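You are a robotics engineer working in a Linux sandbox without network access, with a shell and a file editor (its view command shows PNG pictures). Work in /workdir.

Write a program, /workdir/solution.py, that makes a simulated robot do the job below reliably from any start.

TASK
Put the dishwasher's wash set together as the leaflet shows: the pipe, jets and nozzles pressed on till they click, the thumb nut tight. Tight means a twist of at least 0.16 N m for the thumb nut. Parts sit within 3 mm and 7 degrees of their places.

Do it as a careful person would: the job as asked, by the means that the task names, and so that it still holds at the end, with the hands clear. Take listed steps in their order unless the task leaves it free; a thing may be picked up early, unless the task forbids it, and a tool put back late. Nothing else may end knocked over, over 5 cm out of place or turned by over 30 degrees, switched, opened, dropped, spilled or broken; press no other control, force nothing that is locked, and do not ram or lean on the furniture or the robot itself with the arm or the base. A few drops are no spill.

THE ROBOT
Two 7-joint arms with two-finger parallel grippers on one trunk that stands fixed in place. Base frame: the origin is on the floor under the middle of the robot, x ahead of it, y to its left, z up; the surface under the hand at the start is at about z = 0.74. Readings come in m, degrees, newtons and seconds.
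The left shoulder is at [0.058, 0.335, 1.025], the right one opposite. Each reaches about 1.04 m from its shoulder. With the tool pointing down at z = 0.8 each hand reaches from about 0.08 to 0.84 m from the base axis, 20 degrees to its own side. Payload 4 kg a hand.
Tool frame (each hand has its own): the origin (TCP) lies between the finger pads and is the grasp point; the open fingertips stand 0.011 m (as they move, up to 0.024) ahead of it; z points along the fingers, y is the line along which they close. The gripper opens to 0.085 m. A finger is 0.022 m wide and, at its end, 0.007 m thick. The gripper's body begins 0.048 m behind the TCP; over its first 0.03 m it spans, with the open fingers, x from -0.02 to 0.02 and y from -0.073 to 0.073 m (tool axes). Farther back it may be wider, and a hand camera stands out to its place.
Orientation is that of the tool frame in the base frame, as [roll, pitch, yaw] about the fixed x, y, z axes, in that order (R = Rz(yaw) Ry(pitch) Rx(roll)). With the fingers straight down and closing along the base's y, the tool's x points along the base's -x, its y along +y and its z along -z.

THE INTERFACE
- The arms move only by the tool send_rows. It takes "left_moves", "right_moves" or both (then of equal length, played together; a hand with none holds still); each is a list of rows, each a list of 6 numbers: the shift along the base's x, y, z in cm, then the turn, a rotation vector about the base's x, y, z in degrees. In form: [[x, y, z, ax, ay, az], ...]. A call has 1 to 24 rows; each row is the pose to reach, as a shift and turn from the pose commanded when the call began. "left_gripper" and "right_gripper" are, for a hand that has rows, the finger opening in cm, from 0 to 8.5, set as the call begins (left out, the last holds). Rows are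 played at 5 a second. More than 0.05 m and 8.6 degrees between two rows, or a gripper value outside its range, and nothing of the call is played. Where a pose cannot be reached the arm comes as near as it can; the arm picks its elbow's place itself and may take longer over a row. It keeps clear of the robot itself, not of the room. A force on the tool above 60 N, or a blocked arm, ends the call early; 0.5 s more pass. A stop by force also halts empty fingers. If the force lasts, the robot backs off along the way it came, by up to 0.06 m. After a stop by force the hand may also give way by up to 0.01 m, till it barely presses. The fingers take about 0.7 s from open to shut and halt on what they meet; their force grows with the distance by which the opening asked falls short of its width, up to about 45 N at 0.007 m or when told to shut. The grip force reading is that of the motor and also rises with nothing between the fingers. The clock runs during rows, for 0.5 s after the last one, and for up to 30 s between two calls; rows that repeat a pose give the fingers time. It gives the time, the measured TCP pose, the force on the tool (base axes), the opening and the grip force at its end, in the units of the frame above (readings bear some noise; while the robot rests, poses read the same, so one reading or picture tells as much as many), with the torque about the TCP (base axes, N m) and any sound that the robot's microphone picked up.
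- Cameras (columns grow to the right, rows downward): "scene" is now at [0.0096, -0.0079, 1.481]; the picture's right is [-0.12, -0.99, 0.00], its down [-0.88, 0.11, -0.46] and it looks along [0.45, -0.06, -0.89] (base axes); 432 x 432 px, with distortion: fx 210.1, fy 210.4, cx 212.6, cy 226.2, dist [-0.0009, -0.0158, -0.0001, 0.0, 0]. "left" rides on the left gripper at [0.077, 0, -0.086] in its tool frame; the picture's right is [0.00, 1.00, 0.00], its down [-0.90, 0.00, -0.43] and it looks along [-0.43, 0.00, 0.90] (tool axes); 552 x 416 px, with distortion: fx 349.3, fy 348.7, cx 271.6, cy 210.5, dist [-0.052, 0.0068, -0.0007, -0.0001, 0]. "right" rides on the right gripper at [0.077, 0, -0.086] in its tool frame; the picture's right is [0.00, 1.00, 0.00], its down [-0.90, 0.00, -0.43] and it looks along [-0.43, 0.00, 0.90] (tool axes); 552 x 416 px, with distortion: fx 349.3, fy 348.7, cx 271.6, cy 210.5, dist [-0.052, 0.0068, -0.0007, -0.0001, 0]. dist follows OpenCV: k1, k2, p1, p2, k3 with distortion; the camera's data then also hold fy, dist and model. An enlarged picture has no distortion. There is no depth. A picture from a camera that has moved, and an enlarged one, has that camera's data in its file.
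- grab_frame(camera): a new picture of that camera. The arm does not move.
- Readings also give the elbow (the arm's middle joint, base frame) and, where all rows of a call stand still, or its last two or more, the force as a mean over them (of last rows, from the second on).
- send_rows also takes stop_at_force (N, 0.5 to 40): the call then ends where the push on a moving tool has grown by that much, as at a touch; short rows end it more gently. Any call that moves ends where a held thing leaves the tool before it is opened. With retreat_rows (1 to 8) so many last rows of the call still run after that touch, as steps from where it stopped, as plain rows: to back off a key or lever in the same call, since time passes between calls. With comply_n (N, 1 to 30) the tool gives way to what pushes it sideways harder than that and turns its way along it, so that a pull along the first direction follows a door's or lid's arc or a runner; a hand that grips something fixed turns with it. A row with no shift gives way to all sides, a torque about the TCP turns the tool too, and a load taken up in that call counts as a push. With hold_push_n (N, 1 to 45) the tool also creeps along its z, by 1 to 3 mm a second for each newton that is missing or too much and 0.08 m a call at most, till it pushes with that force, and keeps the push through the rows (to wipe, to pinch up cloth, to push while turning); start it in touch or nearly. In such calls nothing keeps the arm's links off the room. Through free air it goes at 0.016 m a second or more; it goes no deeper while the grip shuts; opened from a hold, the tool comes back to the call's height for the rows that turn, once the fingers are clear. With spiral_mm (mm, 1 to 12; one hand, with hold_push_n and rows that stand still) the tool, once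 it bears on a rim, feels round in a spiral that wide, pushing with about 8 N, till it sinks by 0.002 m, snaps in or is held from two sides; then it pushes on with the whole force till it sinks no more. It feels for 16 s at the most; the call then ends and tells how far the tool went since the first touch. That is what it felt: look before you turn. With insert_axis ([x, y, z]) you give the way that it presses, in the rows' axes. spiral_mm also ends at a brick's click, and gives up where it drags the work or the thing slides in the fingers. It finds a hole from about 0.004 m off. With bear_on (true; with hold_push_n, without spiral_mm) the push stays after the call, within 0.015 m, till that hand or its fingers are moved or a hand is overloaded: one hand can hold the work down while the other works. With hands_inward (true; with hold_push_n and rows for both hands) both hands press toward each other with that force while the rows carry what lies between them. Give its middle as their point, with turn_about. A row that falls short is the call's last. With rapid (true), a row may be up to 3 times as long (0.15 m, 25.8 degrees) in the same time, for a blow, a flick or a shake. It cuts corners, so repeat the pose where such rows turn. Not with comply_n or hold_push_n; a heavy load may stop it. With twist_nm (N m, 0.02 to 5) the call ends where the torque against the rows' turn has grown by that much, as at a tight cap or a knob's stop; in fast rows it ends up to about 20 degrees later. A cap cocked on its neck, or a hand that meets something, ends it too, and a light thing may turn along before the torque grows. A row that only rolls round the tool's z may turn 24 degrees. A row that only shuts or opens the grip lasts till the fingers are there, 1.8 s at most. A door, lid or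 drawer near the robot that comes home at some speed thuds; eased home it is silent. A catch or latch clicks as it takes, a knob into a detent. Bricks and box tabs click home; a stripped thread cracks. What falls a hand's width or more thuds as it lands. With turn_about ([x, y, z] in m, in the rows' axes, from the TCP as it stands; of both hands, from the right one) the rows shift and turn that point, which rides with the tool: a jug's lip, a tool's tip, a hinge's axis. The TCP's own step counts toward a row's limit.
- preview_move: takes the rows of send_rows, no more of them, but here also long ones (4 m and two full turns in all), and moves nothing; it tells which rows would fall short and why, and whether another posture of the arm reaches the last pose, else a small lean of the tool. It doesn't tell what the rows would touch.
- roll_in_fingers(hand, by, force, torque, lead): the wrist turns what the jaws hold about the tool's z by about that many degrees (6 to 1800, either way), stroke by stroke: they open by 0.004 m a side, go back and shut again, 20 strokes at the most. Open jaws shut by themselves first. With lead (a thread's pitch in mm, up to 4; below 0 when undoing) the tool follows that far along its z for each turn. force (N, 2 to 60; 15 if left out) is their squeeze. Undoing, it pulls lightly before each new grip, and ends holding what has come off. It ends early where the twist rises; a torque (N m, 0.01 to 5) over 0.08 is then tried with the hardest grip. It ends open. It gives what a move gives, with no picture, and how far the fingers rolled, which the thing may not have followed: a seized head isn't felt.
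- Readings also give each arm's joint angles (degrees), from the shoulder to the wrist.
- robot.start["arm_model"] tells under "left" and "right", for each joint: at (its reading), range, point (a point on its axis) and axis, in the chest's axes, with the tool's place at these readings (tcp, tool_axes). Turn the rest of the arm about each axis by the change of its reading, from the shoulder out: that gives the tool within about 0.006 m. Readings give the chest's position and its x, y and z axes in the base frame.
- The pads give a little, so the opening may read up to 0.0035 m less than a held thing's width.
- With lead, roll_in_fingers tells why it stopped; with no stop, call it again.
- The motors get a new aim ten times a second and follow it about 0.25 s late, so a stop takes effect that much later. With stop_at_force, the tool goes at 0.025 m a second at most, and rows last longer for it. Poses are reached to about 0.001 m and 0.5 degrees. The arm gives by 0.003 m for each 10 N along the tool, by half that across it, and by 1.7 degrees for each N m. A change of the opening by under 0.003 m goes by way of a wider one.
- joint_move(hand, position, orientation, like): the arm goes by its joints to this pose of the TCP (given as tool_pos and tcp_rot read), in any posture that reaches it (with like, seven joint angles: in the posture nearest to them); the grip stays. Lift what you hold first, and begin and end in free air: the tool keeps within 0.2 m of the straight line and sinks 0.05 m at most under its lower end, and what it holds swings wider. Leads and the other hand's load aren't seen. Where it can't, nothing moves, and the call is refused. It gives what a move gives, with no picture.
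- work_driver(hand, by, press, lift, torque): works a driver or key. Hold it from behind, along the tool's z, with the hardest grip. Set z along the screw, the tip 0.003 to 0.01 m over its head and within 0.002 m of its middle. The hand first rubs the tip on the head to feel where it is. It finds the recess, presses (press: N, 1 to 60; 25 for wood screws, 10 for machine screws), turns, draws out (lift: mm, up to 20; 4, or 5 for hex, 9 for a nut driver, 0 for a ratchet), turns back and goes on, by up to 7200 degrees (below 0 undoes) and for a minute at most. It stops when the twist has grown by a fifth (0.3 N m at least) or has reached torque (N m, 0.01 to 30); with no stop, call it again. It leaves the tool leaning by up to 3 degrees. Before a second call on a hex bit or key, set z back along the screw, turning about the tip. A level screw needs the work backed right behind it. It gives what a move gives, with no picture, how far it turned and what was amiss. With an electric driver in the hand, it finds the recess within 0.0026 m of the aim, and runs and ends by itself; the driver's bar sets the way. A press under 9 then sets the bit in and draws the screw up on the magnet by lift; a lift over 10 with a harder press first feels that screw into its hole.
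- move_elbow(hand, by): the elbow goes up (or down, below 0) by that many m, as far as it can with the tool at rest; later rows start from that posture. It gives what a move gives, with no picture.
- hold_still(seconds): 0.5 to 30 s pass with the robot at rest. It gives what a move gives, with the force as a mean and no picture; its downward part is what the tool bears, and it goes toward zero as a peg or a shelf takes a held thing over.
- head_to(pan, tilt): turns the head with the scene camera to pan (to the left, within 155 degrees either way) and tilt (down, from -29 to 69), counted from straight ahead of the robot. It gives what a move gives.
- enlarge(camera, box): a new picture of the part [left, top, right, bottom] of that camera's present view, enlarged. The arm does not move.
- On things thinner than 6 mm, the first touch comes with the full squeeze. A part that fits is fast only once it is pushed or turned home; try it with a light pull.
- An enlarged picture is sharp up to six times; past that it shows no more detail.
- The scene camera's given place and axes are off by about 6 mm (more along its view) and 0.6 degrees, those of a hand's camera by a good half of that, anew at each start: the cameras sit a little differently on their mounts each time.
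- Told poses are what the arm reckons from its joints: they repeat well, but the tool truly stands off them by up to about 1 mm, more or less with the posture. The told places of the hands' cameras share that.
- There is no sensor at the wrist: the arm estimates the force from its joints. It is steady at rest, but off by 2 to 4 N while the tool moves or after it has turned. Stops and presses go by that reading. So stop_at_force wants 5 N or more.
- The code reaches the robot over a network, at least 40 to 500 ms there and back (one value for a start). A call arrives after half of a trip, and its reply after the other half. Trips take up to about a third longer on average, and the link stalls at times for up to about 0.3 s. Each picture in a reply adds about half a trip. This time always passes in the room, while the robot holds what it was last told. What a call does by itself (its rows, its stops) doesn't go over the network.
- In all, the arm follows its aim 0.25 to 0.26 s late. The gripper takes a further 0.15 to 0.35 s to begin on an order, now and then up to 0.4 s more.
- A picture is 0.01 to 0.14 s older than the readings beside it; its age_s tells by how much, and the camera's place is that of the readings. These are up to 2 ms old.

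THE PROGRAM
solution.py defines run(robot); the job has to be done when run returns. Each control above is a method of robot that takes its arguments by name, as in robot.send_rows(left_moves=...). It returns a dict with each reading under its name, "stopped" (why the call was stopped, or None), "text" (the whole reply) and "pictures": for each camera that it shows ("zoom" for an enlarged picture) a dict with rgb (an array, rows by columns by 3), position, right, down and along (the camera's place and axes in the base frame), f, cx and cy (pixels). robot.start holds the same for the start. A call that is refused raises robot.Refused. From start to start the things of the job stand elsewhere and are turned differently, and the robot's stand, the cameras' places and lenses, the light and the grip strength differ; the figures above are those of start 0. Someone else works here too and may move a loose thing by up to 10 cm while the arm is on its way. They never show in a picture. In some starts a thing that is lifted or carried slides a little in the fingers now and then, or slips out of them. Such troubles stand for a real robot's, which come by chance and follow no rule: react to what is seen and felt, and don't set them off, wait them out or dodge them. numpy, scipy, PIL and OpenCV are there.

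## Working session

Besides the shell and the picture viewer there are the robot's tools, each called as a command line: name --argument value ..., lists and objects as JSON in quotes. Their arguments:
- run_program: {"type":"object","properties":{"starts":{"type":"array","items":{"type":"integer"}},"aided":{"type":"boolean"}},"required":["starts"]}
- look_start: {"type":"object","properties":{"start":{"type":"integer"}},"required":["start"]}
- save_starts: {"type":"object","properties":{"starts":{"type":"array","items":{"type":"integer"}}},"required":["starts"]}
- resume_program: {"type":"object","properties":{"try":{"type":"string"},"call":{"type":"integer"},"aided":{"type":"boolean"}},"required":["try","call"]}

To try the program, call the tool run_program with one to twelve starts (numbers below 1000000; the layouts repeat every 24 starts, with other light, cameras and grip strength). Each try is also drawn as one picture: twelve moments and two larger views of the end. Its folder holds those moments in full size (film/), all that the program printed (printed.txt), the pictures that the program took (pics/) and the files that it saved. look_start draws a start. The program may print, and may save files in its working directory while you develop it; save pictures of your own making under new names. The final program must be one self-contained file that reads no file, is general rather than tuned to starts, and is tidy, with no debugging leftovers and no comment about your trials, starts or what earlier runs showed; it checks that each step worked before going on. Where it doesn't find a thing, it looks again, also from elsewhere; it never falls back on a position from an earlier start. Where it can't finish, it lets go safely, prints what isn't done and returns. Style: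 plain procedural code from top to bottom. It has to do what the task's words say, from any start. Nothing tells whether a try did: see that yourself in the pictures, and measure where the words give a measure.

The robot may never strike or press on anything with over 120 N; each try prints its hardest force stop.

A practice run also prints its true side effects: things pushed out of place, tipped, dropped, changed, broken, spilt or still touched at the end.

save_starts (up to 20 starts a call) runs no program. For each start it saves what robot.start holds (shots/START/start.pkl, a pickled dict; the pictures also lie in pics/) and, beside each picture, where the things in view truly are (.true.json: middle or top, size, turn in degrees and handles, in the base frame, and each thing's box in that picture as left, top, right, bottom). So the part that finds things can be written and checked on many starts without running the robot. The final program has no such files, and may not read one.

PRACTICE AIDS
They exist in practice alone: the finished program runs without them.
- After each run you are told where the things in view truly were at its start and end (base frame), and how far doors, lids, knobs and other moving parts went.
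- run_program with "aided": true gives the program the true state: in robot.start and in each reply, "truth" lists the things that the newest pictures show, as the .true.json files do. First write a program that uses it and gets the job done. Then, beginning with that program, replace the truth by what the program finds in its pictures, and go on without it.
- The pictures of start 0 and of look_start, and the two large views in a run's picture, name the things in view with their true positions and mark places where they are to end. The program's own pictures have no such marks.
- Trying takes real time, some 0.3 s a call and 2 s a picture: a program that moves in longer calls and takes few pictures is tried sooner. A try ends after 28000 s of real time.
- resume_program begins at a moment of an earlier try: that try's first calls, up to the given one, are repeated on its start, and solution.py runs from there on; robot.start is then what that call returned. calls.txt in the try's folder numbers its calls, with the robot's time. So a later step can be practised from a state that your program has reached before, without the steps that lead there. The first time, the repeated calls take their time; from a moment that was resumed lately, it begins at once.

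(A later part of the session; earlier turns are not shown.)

run_program --starts '[25,26,28,29,30,31,33,35]' --aided true

```text
start 25: the program ran to its end; ended at 834 s after 543 calls; force stops 0; side effects: none; picture: runs/019_start25/film.png
truly, at the start (base frame, m): sump plate middle [0.463, 0.462, 0.844], turned 165.0 degrees; filter basket middle [0.424, 0.727, 0.768], turned 148.0 degrees; filter basket middle [0.427, 0.244, 0.768], turned 135.0 degrees; bearing ring middle [0.549, 0.755, 0.745], turned -40.0 degrees; wash arm middle [0.374, 0.644, 0.752], turned 3.0 degrees; spacer middle [0.337, 0.914, 0.752], turned 141.0 degrees; rinse arm middle [0.39, 0.157, 0.75], turned -178.0 degrees; overflow pipe middle [0.493, -0.006, 0.771], turned -8.0 degrees; wash jet middle [0.469, 0.857, 0.748], turned 8.0 degrees; wash jet middle [0.233, 0.425, 0.748], turned -106.0 degrees; wash jet middle [0.235, 0.574, 0.748], turned -80.0 degrees; rinse nozzle middle [0.61, 0.291, 0.748], turned -52.0 degrees; rinse nozzle middle [0.602, 0.24, 0.748], turned 122.0 degrees; rinse nozzle middle [0.354, 0.282, 0.748], turned 141.0 degrees; rinse nozzle middle [0.46, -0.096, 0.748], turned -15.0 degrees; thumb nut middle [0.302, 0.021, 0.748], turned 62.0 degrees
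truly, at the end (base frame, m): sump plate middle [0.463, 0.462, 0.844], turned 165.0 degrees; filter basket middle [0.368, 0.529, 0.782], turned 165.0 degrees; filter basket middle [0.579, 0.472, 0.782], turned 165.0 degrees; bearing ring middle [0.458, 0.442, 0.863], turned -71.0 degrees; wash arm middle [0.458, 0.443, 0.88], turned -16.0 degrees; spacer middle [0.458, 0.443, 0.904], turned 95.0 degrees; rinse arm middle [0.458, 0.443, 0.926], turned -86.0 degrees; overflow pipe middle [0.478, 0.518, 0.821], turned 66.0 degrees; wash jet middle [0.579, 0.409, 0.893], turned -37.0 degrees; wash jet middle [0.521, 0.425, 0.893], turned -107.0 degrees; wash jet middle [0.338, 0.476, 0.893], turned 171.0 degrees; wash jet middle [0.396, 0.46, 0.893], turned -111.0 degrees; rinse nozzle middle [0.454, 0.501, 0.939], turned -50.0 degrees; rinse nozzle middle [0.45, 0.554, 0.94], turned 177.0 degrees; rinse nozzle middle [0.463, 0.385, 0.939], turned 178.0 degrees; rinse nozzle middle [0.467, 0.331, 0.938], turned 28.0 degrees
 0. ] None tilt 9.6
TOUCH 2 slow 0 1.2 swing 87.5 (0.0504 0.2 -0.284) F [ 0.4 -0.6  0.4] None tilt 10.0
TOUCH 3 fast 0 0 swing 87.4 (0.305 -0.601 -0.425) F [-1.5 -1.   1.6] None tilt -1.0
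TOUCH 3 fast -0.4 0 swing 87.2 (0.508 -0.0337 -0.0282) F [ 1.4 -0.8  1.9] None tilt -0.9
TOUCH 3 fast 0.4 0 swing 87.4 (0.306 0.202 0.317) F [-0.3 -1.5  0.8] None tilt -2.4
TOUCH 3 fast -0.8 0 swing 87.5 (0.139 -0.265 -0.117) F [ 0.3 -0.9  2.2] None tilt -2.5
TOUCH 3 fast 0.8 0 swing 87.5 (0.0485 0.0813 0.112) F [ 1.3 -1.2  1.1] None tilt -4.7
TOUCH 3 fast -1.2 0 swing 85.8 (0.128 -1.64 0.109) F [-2.5 -3.   3. ] None tilt -4.8
TOUCH 3 fast 1.2 0 swing 85.5 (0.319 0.362 -0.276) F [-0.7  0.3  4. ] None tilt -5.0
TOUCH 3 fast 0 0 swing 85.4 (0.0815 0.861 -0.504) F [ 1.8  1.6 -0.3] None tilt -3.4
TOUCH 3 fast 0 -0.4 swing 91.7 (0.0305 0.181 0.224) F [0.4 1.1 4.2] None tilt -3.0
TOUCH 3 fast 0 0.4 swing 89.0 (-0.179 -0.39 0.121) F [0.9 2.2 1.8] None tilt -3.0
TOUCH 3 fast 0 -0.8 swing 90.7 (-0.416 -0.11 -0.926) F [ 0.7 -0.1  2. ] None tilt -2.9
TOUCH 3 fast 0 0.8 swing 74.8 (0.422 -0.193 -0.278) F [1.3 0.  1.1] None tilt -2.8
TOUCH 3 fast 0 -1.2 swing 78.4 (0.0085 0.37 -0.606) F [ 0.4 -0.1  0.9] None tilt -2.8
TOUCH 3 fast 0 1.2 swing 90.2 (-0.132 0.434 -0.985) F [ 2.  -1.9 -1. ] None tilt -3.0
TOUCH 3 slow 0 0 swing 96.9 (-0.0381 -0.0593 -0.12) F [ 0.3 -0.2  3.8] None tilt -2.9
TOUCH 3 slow -0.4 0 swing 104.7 (-0.393 -0.588 0.134) F [ 0.  -3.   1.5] None tilt -2.9
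TOUCH 3 slow 0.4 0 swing 105.0 (0.152 -0.0318 0.534) F [0.4 2.5 1.6] None tilt -2.9
TOUCH 3 slow -0.8 0 swing 106.7 (0.0236 0.211 0.0698) F [2.1 0.3 2.9] None tilt -2.8
TOUCH 3 slow 0.8 0 swing 107.6 (0.439 0.24 -0.0852) F [-0.4 -0.2  3.4] None tilt -5.1
TOUCH 3 slow -1.2 0 swing 110.3 (0.411 -0.567 0.148) F [-2.4  1.8  2. ] None tilt -5.0
TOUCH 3 slow 1.2 0 swing 110.2 (-0.0289 0.065 0.659) F [ 2.5 -0.8  2.9] None tilt -5.0
TOUCH 3 slow 0 0 swing 111.9 (0.0647 -0.996 0.337) F [-1.2 -4.   2.4] None tilt -4.1
TOUCH 3 slow 0 -0.4 swing 111.8 (-0.373 0.0793 0.253) F [-0.3 -0.4  0.3] None tilt -4.1
TOUCH 3 slow 0 0.4 swing 109.0 (-0.264 -0.388 0.662) F [-1.5  0.   3.1] None tilt -4.0
TOUCH 3 slow 0 -0.8 swing 110.3 (-0.228 -0.231 0.204) F [-0.8  0.1  3.1] None tilt -4.0
TOUCH 3 slow 0 0.8 swing 107.4 (0.222 -0.0058 -0.489) F [-1.1 -2.   1. ] None tilt -4.0
TOUCH 3 slow 0 -1.2 swing 113.0 (0.399 -0.261 -0.583) F [-0.5  0.7  1. ] None tilt -4.3
TOUCH 3 slow 0 1.2 swing 107.3 (0.53 0.27 0.7) F [0.7 1.3 3.2] None tilt -4.3

start 26: the program ran to its end; ended at 899 s after 560 calls; force stops 0; side effects: none; picture: runs/019_start26/film.png
truly, at the start (base frame, m): sump plate middle [0.46, -0.003, 0.844], turned -87.0 degrees; filter basket middle [0.63, 0.434, 0.768], turned 162.0 degrees; filter basket middle [0.653, -0.13, 0.768], turned 136.0 degrees; bearing ring middle [0.413, 0.381, 0.745], turned -108.0 degrees; wash arm middle [0.489, 0.293, 0.752], turned -175.0 degrees; spacer middle [0.689, 0.244, 0.752], turned 84.0 degrees; rinse arm middle [0.525, -0.269, 0.75], turned -1.0 degrees; overflow pipe middle [0.425, -0.498, 0.771], turned -38.0 degrees; wash jet middle [0.608, 0.092, 0.748], turned 81.0 degrees; wash jet middle [0.477,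 0.522, 0.748], turned 134.0 degrees; wash jet middle [0.511, 0.231, 0.748], turned -97.0 degrees; wash jet middle [0.341, 0.211, 0.748], turned 0.0 degrees; rinse nozzle middle [0.549, -0.432, 0.748], turned -37.0 degrees; rinse nozzle middle [0.363, -0.316, 0.748], turned 65.0 degrees; rinse nozzle middle [0.599, -0.361, 0.748], turned 159.0 degrees; rinse nozzle middle [0.384, -0.429, 0.748], turned -97.0 degrees
truly, at the end (base frame, m): sump plate middle [0.46, -0.003, 0.844], turned -87.0 degrees; filter basket middle [0.426, -0.116, 0.782], turned 93.0 degrees; filter basket middle [0.415, 0.104, 0.782], turned -87.0 degrees; bearing ring middle [0.48, -0.002, 0.863], turned -162.0 degrees; wash arm middle [0.48, -0.003, 0.88], turned 93.0 degrees; spacer middle [0.48, -0.003, 0.904], turned 60.0 degrees; rinse arm middle [0.48, -0.003, 0.926], turned 33.0 degrees; overflow pipe middle [0.402, -0.006, 0.821], turned 25.0 degrees; wash jet middle [0.477, 0.062, 0.893], turned 24.0 degrees; wash jet middle [0.486, -0.127, 0.893], turned 61.0 degrees; wash jet middle [0.483, -0.068, 0.893], turned -125.0 degrees; wash jet middle [0.474, 0.122, 0.893], turned 3.0 degrees; rinse nozzle middle [0.573, 0.059, 0.939], turned 13.0 degrees; rinse nozzle middle [0.431, -0.034, 0.94], turned 152.0 degrees; rinse nozzle middle [0.528, 0.029, 0.94], turned -123.0 degrees; rinse nozzle middle [0.386, -0.064, 0.939], turned 2.0 degrees
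0306 0.443) F [-1.6  0.   3.8] None tilt -4.6
TOUCH 2 slow 0 1.2 swing 80.3 (0.588 -0.0098 0.186) F [ 0.9 -0.4  3.9] None tilt -4.5
TOUCH 3 fast 0 0 swing 77.1 (-0.123 0.341 0.229) F [0.1 0.2 0.7] None tilt -1.7
TOUCH 3 fast -0.4 0 swing 79.1 (0.664 -0.282 0.203) F [0.  0.5 2.4] None tilt -1.3
TOUCH 3 fast 0.4 0 swing 79.3 (-0.0745 0.161 0.427) F [0.1 0.6 2.5] None tilt -0.8
TOUCH 3 fast -0.8 0 swing 77.1 (0.0374 0.503 -0.844) F [-2.2 -1.3  1.1] None tilt -1.9
TOUCH 3 fast 0.8 0 swing 79.4 (-0.0575 0.814 -0.0993) F [-0.9  1.1  1. ] None tilt -1.5
TOUCH 3 fast -1.2 0 swing 79.5 (0.294 0.437 -0.559) F [-1.2 -0.2  2.5] None tilt -0.7
TOUCH 3 fast 1.2 0 swing 79.3 (-1.12 0.652 -1.24) F [-3.5 -0.3  0.5] None tilt -1.8
TOUCH 3 fast 0 0 swing 79.3 (-0.221 0.0082 -0.604) F [-0.2 -0.4  2.5] None tilt -0.8
TOUCH 3 fast 0 -0.4 swing 79.2 (0.0455 0.0121 -0.204) F [0.8 1.1 1.5] None tilt -0.3
TOUCH 3 fast 0 0.4 swing 78.8 (-0.409 0.261 -0.533) F [-1.9  0.   1.6] None tilt -1.3
TOUCH 3 fast 0 -0.8 swing 80.4 (0.573 -0.332 -0.289) F [ 1.  -0.8  2.7] None tilt -0.7
TOUCH 3 fast 0 0.8 swing 79.9 (0.0314 0.262 -1.24) F [0.5 1.3 2. ] None tilt -0.2
TOUCH 3 fast 0 -1.2 swing 88.9 (-0.198 -0.216 -0.0008) F [-0.4 -0.7  1.9] None tilt 0.3
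TOUCH 3 fast 0 1.2 swing 81.6 (-0.84 -0.431 -0.833) F [-1.6 -1.   2. ] None tilt 0.2
TOUCH 3 slow 0 0 swing 89.1 (-0.615 0.0434 -0.486) F [-0.8 -0.6  1.5] None tilt 0.3
TOUCH 3 slow -0.4 0 swing 98.2 (0.166 0.286 1.09) F [-1.  -0.3  3. ] None tilt 0.3
TOUCH 3 slow 0.4 0 swing 95.1 (-0.309 0.112 -0.0945) F [-1.9  0.5  3.3] None tilt 0.3
TOUCH 3 slow -0.8 0 swing 106.5 (1.38 -0.28 0.852) F [2.6 1.1 1.6] None tilt 0.2
TOUCH 3 slow 0.8 0 swing 106.5 (-0.107 -0.542 0.406) F [-0.8  0.6  2.9] None tilt -0.0
TOUCH 3 slow -1.2 0 swing 106.4 (1.41 0.318 0.593) F [3.5 1.4 2.2] None tilt -0.0
TOUCH 3 slow 1.2 0 swing 106.5 (-0.129 0.278 -0.424) F [-0.2  0.6  1.5] None tilt -1.6
TOUCH 3 slow 0 0 swing 113.7 (0.19 0.447 1.24) F [-0.3 -1.2  6. ] None tilt -1.7
TOUCH 3 slow 0 -0.4 swing 116.7 (-0.0705 0.381 -0.525) F [ 0.  -0.5  1.6] None tilt -1.7
TOUCH 3 slow 0 0.4 swing 123.0 (1.11 0.264 0.627) F [3.7 3.7 2.4] None tilt -1.6
TOUCH 3 slow 0 -0.8 swing 123.3 (0.317 -0.157 -0.701) F [-0.7 -0.3  1.7] None tilt -1.7
TOUCH 3 slow 0 0.8 swing 112.1 (-0.268 0.0184 -0.69) F [-0.2 -0.1  2.3] None tilt -1.8
TOUCH 3 slow 0 -1.2 swing 124.7 (0.554 0.315 0.493) F [0.1 1.5 5. ] None tilt -1.7
TOUCH 3 slow 0 1.2 swing 121.1 (1.14 1.02 0.602) F [1.3 1.6 3. ] None tilt -1.7

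start 28: the program ran to its end; ended at 152 s after 125 calls; force stops 0; side effects: none; picture: runs/019_start28/film.png
truly, at the start (base frame, m): sump plate middle [0.42, -0.054, 0.844], turned -90.0 degrees; filter basket middle [0.618, 0.087, 0.768], turned 39.0 degrees; filter basket middle [0.608, -0.159, 0.768], turned -106.0 degrees; bearing ring middle [0.388, 0.327, 0.745], turned -59.0 degrees; wash arm middle [0.517, 0.305, 0.752], turned -96.0 degrees; spacer middle [0.299, 0.209, 0.752], turned -80.0 degrees; rinse arm middle [0.774, -0.276, 0.75], turned 158.0 degrees; overflow pipe middle [0.406, -0.476, 0.771], turned 27.0 degrees; wash jet middle [0.313, 0.155, 0.748], turned 8.0 degrees; wash jet middle [0.296, 0.322, 0.748], turned -15.0 degrees; wash jet middle [0.435, 0.264, 0.748], turned -55.0 degrees; wash jet middle [0.422, 0.172, 0.748], turned 117.0 degrees; rinse nozzle middle [0.415, -0.355, 0.748], turned 84.0 degrees; rinse nozzle middle [0.291, -0.501, 0.748], turned 54.0 degrees; thumb nut middle [0.393, -0.275, 0.748], turned -162.0 degrees; leaflet middle [0.793, 0.215, 0.873], turned -94.0 degrees
truly, at the end (base frame, m): sump plate middle [0.42, -0.054, 0.844], turned -90.0 degrees; filter basket middle [0.379, 0.055, 0.782], turned -90.0 degrees; filter basket middle [0.38, -0.164, 0.782], turned -90.0 degrees; bearing ring middle [0.388, 0.327, 0.745], turned -59.0 degrees; wash arm middle [0.517, 0.305, 0.752], turned -96.0 degrees; spacer middle [0.299, 0.209, 0.752], turned -80.0 degrees; rinse arm middle [0.774, -0.276, 0.75], turned 158.0 degrees; overflow pipe middle [0.34, -0.423, 0.756], turned 53.0 degrees; wash jet middle [0.313, 0.155, 0.748], turned 8.0 degrees; wash jet middle [0.296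, 0.322, 0.748], turned -15.0 degrees; wash jet middle [0.435, 0.264, 0.748], turned -55.0 degrees; wash jet middle [0.422, 0.172, 0.748], turned 117.0 degrees; rinse nozzle middle [0.415, -0.355, 0.748], turned 84.0 degrees; rinse nozzle middle [0.291, -0.501, 0.748], turned 54.0 degrees; rinse nozzle middle [0.334, -0.248, 0.748], turned -31.0 degrees; rinse nozzle middle [0.3, -0.3, 0.748], turned 39.0 degrees
not done pipe 0

start 29: the program ran to its end; ended at 283 s after 170 calls; force stops 0; side effects: none; picture: runs/019_start29/film.png
truly, at the start (base frame, m): sump plate middle [0.455, -0.106, 0.844], turned 80.0 degrees; filter basket middle [0.668, 0.022, 0.768], turned 132.0 degrees; filter basket middle [0.834, -0.232, 0.768], turned 153.0 degrees; bearing ring middle [0.583, 0.252, 0.745], turned -94.0 degrees; wash arm middle [0.509, 0.147, 0.752], turned 0.0 degrees; spacer middle [0.743, 0.191, 0.752], turned 39.0 degrees; rinse arm middle [0.477, -0.343, 0.75], turned -8.0 degrees; overflow pipe middle [0.393, -0.572, 0.771], turned 56.0 degrees; wash jet middle [0.679, 0.273, 0.748], turned -45.0 degrees; wash jet middle [0.465, 0.243, 0.748], turned -25.0 degrees; wash jet middle [0.399, 0.264, 0.748], turned 147.0 degrees; wash jet middle [0.444, 0.307, 0.748], turned -139.0 degrees; rinse nozzle middle [0.484, -0.425, 0.748], turned 84.0 degrees; rinse nozzle middle [0.46, -0.56, 0.748], turned -122.0 degrees; rinse nozzle middle [0.659, -0.232, 0.748], turned -155.0 degrees; rinse nozzle middle [0.319, -0.414, 0.748], turned -161.0 degrees
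truly, at the end (base frame, m): sump plate middle [0.455, -0.106, 0.844], turned 80.0 degrees; filter basket middle [0.617, -0.171, 0.765], turned 81.0 degrees; filter basket middle [0.512, -0.003, 0.782], turned -100.0 degrees; bearing ring middle [0.479, -0.193, 0.795], turned 6.0 degrees; wash arm middle [0.509, 0.147, 0.752], turned 0.0 degrees; spacer middle [0.743, 0.191, 0.752], turned 39.0 degrees; rinse arm middle [0.477, -0.343, 0.75], turned -8.0 degrees; overflow pipe middle [0.521, -0.15, 0.821], turned 113.0 degrees; wash jet middle [0.679, 0.273, 0.748], turned -45.0 degrees; wash jet middle [0.465, 0.243, 0.748], turned -25.0 degrees; wash jet middle [0.399, 0.264, 0.748], turned 147.0 degrees; wash jet middle [0.444, 0.307, 0.748], turned -139.0 degrees; rinse nozzle middle [0.484, -0.425, 0.748], turned 84.0 degrees; rinse nozzle middle [0.46, -0.56, 0.748], turned -122.0 degrees; rinse nozzle middle [0.659, -0.232, 0.748], turned -155.0 degrees; rinse nozzle middle [0.319, -0.414, 0.748], turned -161.0 degrees
DROP basket share 0.2 [-71. -73. 127.] -> [([-37.0, -171.0, -23.0], 142)]
DROP basket share 1.0 [107. -40.  94.] -> [([111.0, -39.0, -6.0], 0)]
DROP pipe share 0.8 [ -0. -58.  94.] -> [([-32.0, -73.0, 33.0], 0)]
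DROP ring share 1.0 [ -0.  20. 212.] -> [([-82.0, -39.0, 7.0], 0)]

start 30: the program ran to its end; ended at 269 s after 152 calls; force stops 0; side effects: none; picture: runs/019_start30/film.png
truly, at the start (base frame, m): sump plate middle [0.588, -0.107, 0.844], turned -90.0 degrees; filter basket middle [0.667, 0.3, 0.768], turned 56.0 degrees; filter basket middle [0.727, -0.551, 0.768], turned -113.0 degrees; bearing ring middle [0.619, 0.402, 0.745], turned 50.0 degrees; wash arm middle [0.716, 0.124, 0.752], turned -10.0 degrees; spacer middle [0.466, 0.205, 0.752], turned -172.0 degrees; rinse arm middle [0.548, -0.32, 0.75], turned -178.0 degrees; overflow pipe middle [0.669, -0.429, 0.771], turned 40.0 degrees; wash jet middle [0.83, 0.291, 0.748], turned -172.0 degrees; wash jet middle [0.797, 0.346, 0.748], turned -90.0 degrees; wash jet middle [0.824, 0.218, 0.748], turned -137.0 degrees; wash jet middle [0.74, 0.211, 0.748], turned -127.0 degrees; rinse nozzle middle [0.757, -0.215, 0.748], turned -146.0 degrees; rinse nozzle middle [0.424, -0.037, 0.748], turned -109.0 degrees; rinse nozzle middle [0.587, -0.377, 0.748], turned -116.0 degrees; rinse nozzle middle [0.744, -0.328, 0.748], turned 46.0 degrees
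truly, at the end (base frame, m): sump plate middle [0.588, -0.107, 0.844], turned -90.0 degrees; filter basket middle [0.548, 0.002, 0.782], turned -90.0 degrees; filter basket middle [0.549, -0.217, 0.782], turned -89.0 degrees; bearing ring middle [0.621, -0.033, 0.795], turned 109.0 degrees; wash arm middle [0.714, -0.052, 0.752], turned -83.0 degrees; spacer middle [0.466, 0.205, 0.752], turned -172.0 degrees; rinse arm middle [0.548, -0.321, 0.75], turned -178.0 degrees; overflow pipe middle [0.465, -0.284, 0.756], turned 127.0 degrees; wash jet middle [0.824, 0.218, 0.748], turned -137.0 degrees; rinse nozzle middle [0.424, -0.037, 0.748], turned -109.0 degrees; rinse nozzle middle [0.587, -0.377, 0.748], turned -116.0 degrees; rinse nozzle middle [0.744, -0.328, 0.748], turned 46.0 degrees; thumb nut middle [0.427, -0.377, 0.748], turned -114.0 degrees
DROP pipe share 0.2 [133. -91.  94.] -> [([176.0, -124.0, -35.0], 90)]
DROP ring share 0.5 [-79.  57. 210.] -> [([-70.0, 31.0, 4.0], 180)]
DROP wash arm share 0.2 [-48.  69. 222.] -> [([-54.0, 126.0, -39.0], 0)]

start 31: the program ran to its end; ended at 539 s after 297 calls; force stops 0; side effects: none; picture: runs/019_start31/film.png
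truly, at the start (base frame, m): sump plate middle [0.441, -0.019, 0.844], turned -90.0 degrees; filter basket middle [0.594, 0.422, 0.768], turned -96.0 degrees; filter basket middle [0.409, -0.407, 0.768], turned 109.0 degrees; bearing ring middle [0.458, 0.489, 0.745], turned -140.0 degrees; wash arm middle [0.62, 0.236, 0.752], turned 9.0 degrees; spacer middle [0.739, 0.06, 0.752], turned 149.0 degrees; rinse arm middle [0.702, -0.319, 0.75], turned -71.0 degrees; overflow pipe middle [0.576, -0.515, 0.771], turned 83.0 degrees; wash jet middle [0.396, 0.289, 0.748], turned 33.0 degrees; wash jet middle [0.689, 0.013, 0.748], turned 89.0 degrees; wash jet middle [0.33, 0.212, 0.748], turned 144.0 degrees; wash jet middle [0.609, 0.062, 0.748], turned -84.0 degrees; rinse nozzle middle [0.49, -0.292, 0.748], turned -17.0 degrees; rinse nozzle middle [0.589, -0.259, 0.748], turned 155.0 degrees; rinse nozzle middle [0.553, -0.376, 0.748], turned 27.0 degrees; rinse nozzle middle [0.666, -0.138, 0.748], turned -79.0 degrees
truly, at the end (base frame, m): sump plate middle [0.441, -0.019, 0.844], turned -90.0 degrees; filter basket middle [0.402, 0.091, 0.782], turned 89.0 degrees; filter basket middle [0.4, -0.129, 0.782], turned -90.0 degrees; wash arm middle [0.461, -0.02, 0.88], turned -105.0 degrees; spacer middle [0.553, 0.025, 0.752], turned 115.0 degrees; rinse arm middle [0.578, -0.097, 0.784], turned 41.0 degrees; overflow pipe middle [0.383, -0.019, 0.821], turned 127.0 degrees; wash jet middle [0.529, -0.059, 0.798], turned 115.0 degrees; wash jet middle [0.434, 0.122, 0.8], turned 59.0 degrees; rinse nozzle middle [0.49, -0.292, 0.748], turned -17.0 degrees; rinse nozzle middle [0.589, -0.259, 0.748], turned 155.0 degrees; rinse nozzle middle [0.553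, -0.376, 0.748], turned 27.0 degrees; rinse nozzle middle [0.666, -0.138, 0.748], turned -79.0 degrees; thumb nut middle [0.337, -0.489, 0.748], turned 85.0 degrees
DROP jet share 0.7 [-66.  20. 153.] -> [([49.0, 69.0, -41.0], 90)]
DROP jet share 0.3 [ 50.  62. 190.] -> [([38.0, 89.0, 8.0], 0)]
DROP jet share 0.5 [-125.   21.  154.] -> [([-142.0, -8.0, 10.0], 137)]
DROP jet share 0.0 [-119.  -47.  153.] -> [([-152.0, -37.0, 8.0], 0)]
DROP spacer share 0.3 [-17.  57. 218.] -> [([-46.0, 112.0, -38.0], 180)]
DROP rinse arm share 0.6 [  3.  26. 247.] -> [([76.0, 138.0, -6.0], 161)]

start 33: the program ran to its end; ended at 556 s after 294 calls; force stops 0; side effects: lv jet2 on the floor; picture: runs/019_start33/film.png
truly, at the start (base frame, m): sump plate middle [0.568, 0.029, 0.844], turned -89.0 degrees; filter basket middle [0.776, 0.348, 0.768], turned -174.0 degrees; filter basket middle [0.858, -0.355, 0.768], turned 68.0 degrees; bearing ring middle [0.745, 0.175, 0.745], turned 165.0 degrees; wash arm middle [0.6, 0.24, 0.752], turned 0.0 degrees; spacer middle [0.66, 0.316, 0.752], turned 48.0 degrees; rinse arm middle [0.722, -0.061, 0.75], turned -96.0 degrees; overflow pipe middle [0.605, -0.18, 0.771], turned 158.0 degrees; wash jet middle [0.501, 0.338, 0.748], turned 175.0 degrees; wash jet middle [0.471, 0.292, 0.748], turned -10.0 degrees; wash jet middle [0.563, 0.322, 0.748], turned -31.0 degrees; wash jet middle [0.427, 0.152, 0.748], turned 179.0 degrees; rinse nozzle middle [0.541, -0.202, 0.748], turned -21.0 degrees; rinse nozzle middle [0.443, -0.091, 0.748], turned 33.0 degrees; rinse nozzle middle [0.515, -0.247, 0.748], turned -46.0 degrees; rinse nozzle middle [0.543, -0.33, 0.748], turned -70.0 degrees
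truly, at the end (base frame, m): sump plate middle [0.568, 0.029, 0.844], turned -89.0 degrees; filter basket middle [0.526, 0.137, 0.782], turned 91.0 degrees; filter basket middle [0.53, -0.082, 0.782], turned 87.0 degrees; bearing ring middle [0.588, 0.029, 0.863], turned 149.0 degrees; wash arm middle [0.58, 0.231, 0.784], turned -100.0 degrees; spacer middle [0.763, 0.464, 0.751], turned 33.0 degrees; rinse arm middle [0.659, 0.001, 0.8], turned -125.0 degrees; overflow pipe middle [0.51, 0.027, 0.821], turned -155.0 degrees; wash jet middle [0.821, -1.303, 0.01], turned -177.0 degrees; thumb nut middle [0.61, -0.248, 0.748], turned 42.0 degrees
DROP jet share 0.8 [-67.  16. 189.] -> [([-150.0, -10.0, 10.0], 90), ([-306.0, -10.0, -41.0], 0)]
DROP jet share 1.0 [ 65.  20. 154.] -> [([65.0, 19.0, 9.0], 0), ([-306.0, -10.0, -41.0], 0)]
DROP jet share 0.3 [-47. -82. 191.] -> [([1336.0, 226.0, -779.0], 137), ([-149.0, -20.0, 10.0], 90)]
DROP spacer share 0.6 [-37.  39. 217.] -> [([-431.0, 204.0, -38.0], 90)]
DROP rinse arm share 0.4 [ 31.  91. 254.] -> [([29.0, 90.0, 11.0], 0)]

start 35: the program crashed; ended at 467 s after 281 calls; force stops 0; side effects: lv nozzle3 is still touched; picture: runs/019_start35/film.png
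truly, at the start (base frame, m): sump plate middle [0.591, 0.398, 0.844], turned 159.0 degrees; filter basket middle [0.634, 0.801, 0.768], turned 43.0 degrees; filter basket middle [0.77, 0.021, 0.768], turned 150.0 degrees; bearing ring middle [0.491, 0.85, 0.745], turned -177.0 degrees; wash arm middle [0.523, 0.6, 0.752], turned -4.0 degrees; spacer middle [0.479, 0.734, 0.752], turned 135.0 degrees; rinse arm middle [0.522, 0.089, 0.75], turned -11.0 degrees; overflow pipe middle [0.665, -0.116, 0.771], turned 61.0 degrees; wash jet middle [0.411, 0.763, 0.748], turned 152.0 degrees; wash jet middle [0.39, 0.693, 0.748], turned 50.0 degrees; wash jet middle [0.646, 0.727, 0.748], turned -74.0 degrees; wash jet middle [0.75, 0.657, 0.748], turned -62.0 degrees; rinse nozzle middle [0.721, 0.22, 0.748], turned -140.0 degrees; rinse nozzle middle [0.427, 0.013, 0.748], turned 72.0 degrees; rinse nozzle middle [0.629, 0.19, 0.748], turned -80.0 degrees; rinse nozzle middle [0.604, -0.047, 0.748], turned 147.0 degrees
truly, at the end (base frame, m): sump plate middle [0.591, 0.398, 0.844], turned 159.0 degrees; rinse arm middle [0.584, 0.379, 0.926], turned 70.0 degrees; rinse nozzle middle [0.604, -0.048, 0.819], turned 147.0 degrees; thumb nut middle [0.823, 0.178, 0.748], turned 57.0 degrees
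DROP nozzle share 0.7 [ -6. -35. 235.] -> [([-121.0, 90.0, 7.0], 90)]
DROP nozzle share 0.8 [ -1.  79. 200.] -> [([-38.0, 77.0, 7.0], 90)]
DROP nozzle share 1.0 [  1. -92. 200.] -> [([1.0, -93.0, 156.0], 2)]
Traceback (most recent call last):
  File "solution.py", line 1740, in run
    dbg_state(("drop", STEPS[i])); drop_one(*STEPS[i], min(1, rng.random() * 1.4), fallen)
                                   ~~~~~~~~^^^^^^^^^^^^^^^^^^^^^^^^^^^^^^^^^^^^^^^^^^^^^^^
  File "solution.py", line 1683, in drop_one
    k = max(1, over[int(share * (len(over) - 1))])
               ~~~~^^^^^^^^^^^^^^^^^^^^^^^^^^^^^^
IndexError: list index out of range
```

```bash
cd /workdir; ls; wc src/*.py; ls runs | tail -40; cat src/1_geometry.py
```

```text
data
dev
pics
runs
shots
solution.py
src
start0
  242  1420 10483 src/1_geometry.py
  262  1560 12903 src/2_pictures.py
  210  1352 11269 src/3_finding.py
  218  1308 10750 src/4_motion.py
  111   619  5185 src/5_survey.py
  164  1124  8736 src/6_planning.py
  335  1995 16141 src/7_handling.py
   55   149  1809 src/8_job.py
   61   488  3949 src/9_debug.py
 1658 10015 81225 total
008_start10
008_start11
008_start3
008_start4
008_start6
008_start8
009_start8
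010_start2
011_start2
011_start3
011_start5
011_start6
012_start6
013_start6
014_start6
015_start6
016_start6
017_start2
017_start3
017_start7
018_start24
018_start25
018_start26
018_start27
018_start28
018_start29
018_start30
018_start31
018_start32
018_start33
018_start34
018_start35
019_start25
019_start26
019_start28
019_start29
019_start30
019_start31
019_start33
019_start35
"""Put the dishwasher's wash set together with a two-armed robot.

The head camera surveys the table. Each hand camera is calibrated on the sump plate and then
measures every part before it is gripped, while it is held and after it has been seated.

Lengths are in metres and angles in degrees; only the drawings of the things are in millimetres.
A hand's pose is [x, y, z, yaw, tilt]: yaw is the direction of its camera side, and a positive tilt
swings the fingers toward that side. A thing's place is a 4 x 4 frame at the middle of its
underside; the plate's frame is at the middle of its top, with x along its length.
"""
import cv2
import numpy as np
from scipy import ndimage
from scipy.spatial.transform import Rotation

MM = 0.001
TABLE_Z = 0.74
SIDE = {"left": 1, "right": -1}
SHOULDER = {hand: np.array([0.058, 0.335 * side, 1.025]) for hand, side in SIDE.items()}
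UPPER_ARM, FOREARM, WRIST_TO_TCP = 0.4208, 0.3143, 0.3095
CAMERA_POSITION, CAMERA_PITCH = (0.077, 0.0, -0.086), 25.5
WIDE_OPEN = 0.085
FINGER_PLAY = 0.012
HOVER = 0.07
AMPLE_ROOM = 0.03
WALL_GAP = 0.2
SURE = 0.85

PLATE_HEIGHT = 49 * MM
SPINDLE = (0, 20)
SOCKET = (0, -58)
HOLES = [(-110, -40), (110, -40)]

# body: (radius, height) profiles of the turned pieces; marks: circles that show on the top;
# bar: half length, half width at the hub and at the end, height; studs: distances from the hub;
# grip: width, and height of the fingertips; entry: how far the part travels into its seat;
# seat: how high its underside then is above the plate.
PARTS = {
    "basket": dict(body=[[(19, 0), (21.3, 3), (21.3, 35)], [(27.7, 35.5), (27.7, 38.2)]],
                   marks=[(17, 38.4)], colour="red", grip=(9, 42), entry=35, seat=-35),
    "pipe": dict(body=[[(13, 0), (13, 13)], [(16.9, 13), (16.9, 61), (16, 62)]],
                 marks=[(10.3, 61.3)], colour="grey", grip=(34, 34), entry=10, seat=1.5, clicks=True),
    "ring": dict(body=[[(15.2, 0), (15.9, 0.8), (15.9, 9.2), (15.2, 10)]],
                 marks=[(6.3, 9.2)], colour="white", grip=(32, 1.5), entry=91, seat=69),
    "wash arm": dict(body=[[(21, 0), (21, 24)]], marks=[(20.25, 24), (7.1, 24)], colour="steel",
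                     bar=(150, 16, 10.7, 16), studs=(65, 125), stud=(4.5, 23), slant=12, grip=(42, 9), entry=81, seat=79),
    "jet": dict(body=[[(9.4, 0.2), (9.55, 12.6), (4.7, 17)]],
                marks=[(2.85, 17)], colour="blue", grip=(19, 2.5), entry=7, seat=95, clicks=True),
    "spacer": dict(body=[[(11.3, 0), (12, 0.7), (12, 23.3), (11.3, 24)]],
                   marks=[(6.3, 23.2)], colour="black", grip=(24, 8), entry=57, seat=103),
    "rinse arm": dict(body=[[(16, 0), (16, 18)]], marks=[(15.2, 18), (7.1, 18)], colour="steel",
                      bar=(140, 7, 7, 14), studs=(58, 112), stud=(3, 21), slant=25, grip=(32, 3), entry=33, seat=127),
    "nozzle": dict(body=[[(6.95, 0.2), (7.09, 12.4), (3.4, 16.8)]],
                   marks=[(2.07, 16.8)], colour="yellow", grip=(14, 2.5), entry=7, seat=141, clicks=True),
    "nut": dict(body=[[(8.5, 0), (8.5, 5)], [(14.5, 5), (14.5, 15), (13.8, 15.6)]],
                marks=[(14, 15.5), (4.35, 15.6)], colour="yellow", grip=(29, 5), entry=7, seat=153),
}
ARMS = {"wash arm": 0, "rinse arm": 90}
CARRIER = {"jet": "wash arm", "nozzle": "rinse arm"}
STEPS = [(kind, index) for kind in PARTS for index in range({"basket": 2, "jet": 4, "nozzle": 4}.get(kind, 1))]
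HANDLE = (21, 4.5, 38, 56)
NUT_TRAVEL, NUT_PITCH, NUT_TWIST = 7 * MM, 1.25 * MM, 0.35

# What the program knows at the moment; run() fills it.
world = {}


# ---------------------------------------------------------------- frames and shapes

def wrap(angle, period=360):
    return (angle + period / 2) % period - period / 2


def heading(vector):
    return np.degrees(np.arctan2(vector[1], vector[0]))


def toward(angle):
    angle = np.radians(angle)
    return np.stack([np.cos(angle), np.sin(angle), 0 * angle], -1)


def unit(vectors):
    return vectors / (np.linalg.norm(vectors, axis=-1, keepdims=True) + 1e-12)


def frame(position=(0, 0, 0), yaw=0.0, pitch=0.0):
    (cy, cp), (sy, sp) = np.cos(np.radians([yaw, pitch])), np.sin(np.radians([yaw, pitch]))
    return np.array([[cy * cp, -sy, -cy * sp, position[0]], [sy * cp, cy, -sy * sp, position[1]],
                     [sp, 0, cp, position[2]], [0, 0, 0, 1]])


def nudge(shift=(0, 0, 0), turn=(0, 0, 0)):
    """The frame of a shift and a rotation vector."""
    result = frame(shift)
    result[:3, :3] = Rotation.from_rotvec(turn, degrees=True).as_matrix()
    return result


def moved(place, points):
    return np.asarray(points) @ place[:3, :3].T + place[:3, 3]


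def tool_frame(pose):
    return frame(pose[:3], pose[3], pose[4]) * [1, -1, -1, 1]


def pose_of(tool):
    return np.array([*tool[:3, 3], heading([-tool[1, 1], tool[0, 1]]), heading([-tool[2, 2], tool[2, 0]])])


def raised(pose, height):
    return pose + [0, 0, height, 0, 0]


def between(a, b, step):
    a, b = np.array(a, float), np.array(b, float)
    return np.linspace(a, b, 2 + int(np.linalg.norm(b - a, axis=-1).max() / step))


def turned(profile, centre=(0, 0)):
    """Surface points of a convex turned piece."""
    rings = np.vstack([between(a, b, 6) for a, b in zip(profile, profile[1:] + [(2, profile[-1][1])])])
    return np.vstack([r * toward(np.arange(0, 360, 10)) + [*centre, z] for r, z in rings]) * MM


def bar(length, near, far, bottom, top):
    """Surface points of a bar along x that tapers from its middle to both ends."""
    sections = [[(x, -w, bottom), (x, -w, top), (x, w, top), (x, w, bottom)]
                for x, w in [(-length, far), (0, near), (length, far)]]
    rails = np.vstack([between(a, b, 6) for a, b in zip(sections, sections[1:])])
    return np.vstack([between(rails[:, i], rails[:, i + 1], 6) for i in range(3)]).reshape(-1, 3) * MM


def on_leaflet(across, up):
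    """Points on the leaflet's leaning board, measured from the middle of its lower edge."""
    across, up = np.meshgrid(across, up)
    return np.stack([0.512 * up, across, 0.859 * up], -1).reshape(-1, 3) * MM


def build_solids():
    """Every thing as a list of convex pieces."""
    solids = {kind: [turned(profile) for profile in part["body"]] for kind, part in PARTS.items()}
    solids["basket"].append(bar(HANDLE[0], HANDLE[1], *HANDLE[1:]))
    for kind in ARMS:
        (length, near, far, top), (radius, height) = PARTS[kind]["bar"], PARTS[kind]["stud"]
        solids[kind].append(bar(length, near, far, 0, top))
        solids[kind] += [turned([(radius, top), (radius, height)], (end * x, 0))
                         for x in PARTS[kind]["studs"] for end in (-1, 1)]
    solids["plate"] = [bar(165, 95, 95, -4, 0), turned([(19, 0), (19, 11)], SOCKET),
                       turned([(15, 0), (15, 69)], SPINDLE), turned([(6, 69), (6, 146), (4, 160)], SPINDLE)]
    solids["plate"] += [turned([(11, -49), (8, -4)], (x, y)) for x in (-150, 150) for y in (-80, 80)]
    solids["leaflet"] = [on_leaflet(np.linspace(-215, 215, 40), np.linspace(0, 305, 28))]
    return solids


SOLIDS = build_solids()


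def fingertip(gap):
    """How far the fingertips stand ahead of the TCP at this opening."""
    return np.sqrt(0.0571 ** 2 - (gap / 2 - 0.0049) ** 2) - 0.0325


def hand_boxes(gap):
    """The hand as boxes [low corner, high corner] in its tool frame, the two pads first."""
    tip, half = fingertip(gap), gap / 2
    fingers = [(0.011, half, half + 0.008, tip - 0.012, tip),
               (0.011, half, half + 0.016, tip - 0.028, tip - 0.012),
               (0.012, half, half + 0.024, tip - 0.04, tip - 0.028),
               (0.02, half, half + 0.032, tip - 0.06, tip - 0.04),
               (0.02, half, min(half + 0.05, 0.075), -0.06, tip - 0.06)]
    boxes = [[(-x, min(side * near, side * far), back), (x, max(side * near, side * far), front)]
             for x, near, far, back, front in fingers for side in (-1, 1)]
    body = [(-0.02, 0.02, 0.062 + 0.14 * gap, -0.1, -0.048), (-0.038, 0.038, 0.038, -0.16, -0.083),
            (-0.046, 0.046, 0.046, -0.36, -0.14), (0.06, 0.1, 0.024, -0.115, -0.078),
            (0.03, 0.07, 0.01, -0.13, -0.098), (0.03, 0.08, 0.047, -0.165, -0.13),
            (-0.058, -0.03, 0.02, -0.12, -0.072)]
    return np.array(boxes + [[(x0, -y, back), (x1, y, front)] for x0, x1, y, back, front in body])


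def corners(boxes):
    return np.stack([boxes[:, [i & 1, i >> 1 & 1, i >> 2], [0, 1, 2]] for i in range(8)], 1)


def arm_surface(hand, elbow, tool):
    """Surface points of the upper arm, the forearm and the hand, drawn generously."""
    wrist, palm = moved(tool, [(0, 0, -WRIST_TO_TCP), (0.015, 0, -0.075)])
    ball = np.vstack([np.cos(a) * toward(np.arange(0, 360, 30)) + [0, 0, np.sin(a)] for a in np.linspace(-1.3, 1.3, 5)])
    links = [(SHOULDER[hand] + 0.075 * ball, elbow + 0.07 * ball), (elbow + 0.07 * ball, wrist + 0.06 * ball),
             (wrist + 0.06 * ball, palm + 0.11 * ball)]
    return [between(a, b, 0.03).reshape(-1, 3) for a, b in links]


def on_plate(hand, xy=(0, 0), height=0, yaw=0):
    """A place on the plate, where this hand has measured it."""
    return world["plate_for"].get(hand, world["plate"]) @ frame(np.array([*xy, height]) * MM, yaw)


def about_spindle(hand, turn, rise=0.0):
    """The motion that turns things about the spindle."""
    return on_plate(hand, SPINDLE) @ frame((0, 0, rise), turn) @ np.linalg.inv(on_plate(hand, SPINDLE))


def table_height():
    return world["plate"][2, 3] - PLATE_HEIGHT


def of_kind(kind, seated):
    return [thing for thing in world["things"] if thing["kind"] == kind and thing["seated"] == seated]


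def nearest_loose(kind, place, within):
    ways = [(np.linalg.norm((thing["place"] - place)[:2, 3]), thing) for thing in of_kind(kind, False)]
    return min(ways + [(within, None)], key=lambda way: way[0])[1]


def body_of(kind):
    return SOLIDS[kind][:len(PARTS[kind]["body"])]


def radius_of(kind):
    return max(radius for profile in PARTS[kind]["body"] for radius, _ in profile) * MM


def bounds_of(kind):
    return np.array([(points.min(0), points.max(0)) for points in SOLIDS[kind]])


def middle_of(kind, place):
    return moved(place, (0, 0, np.vstack(SOLIDS[kind])[:, 2].max() / 2))


def remember(kind, place, seated=False, score=SURE):
    world["things"].append(dict(kind=kind, place=place, seated=seated, score=min(score, SURE)))
    return world["things"][-1]


def forget(thing):
    world["things"] = [other for other in world["things"] if other is not thing]
```

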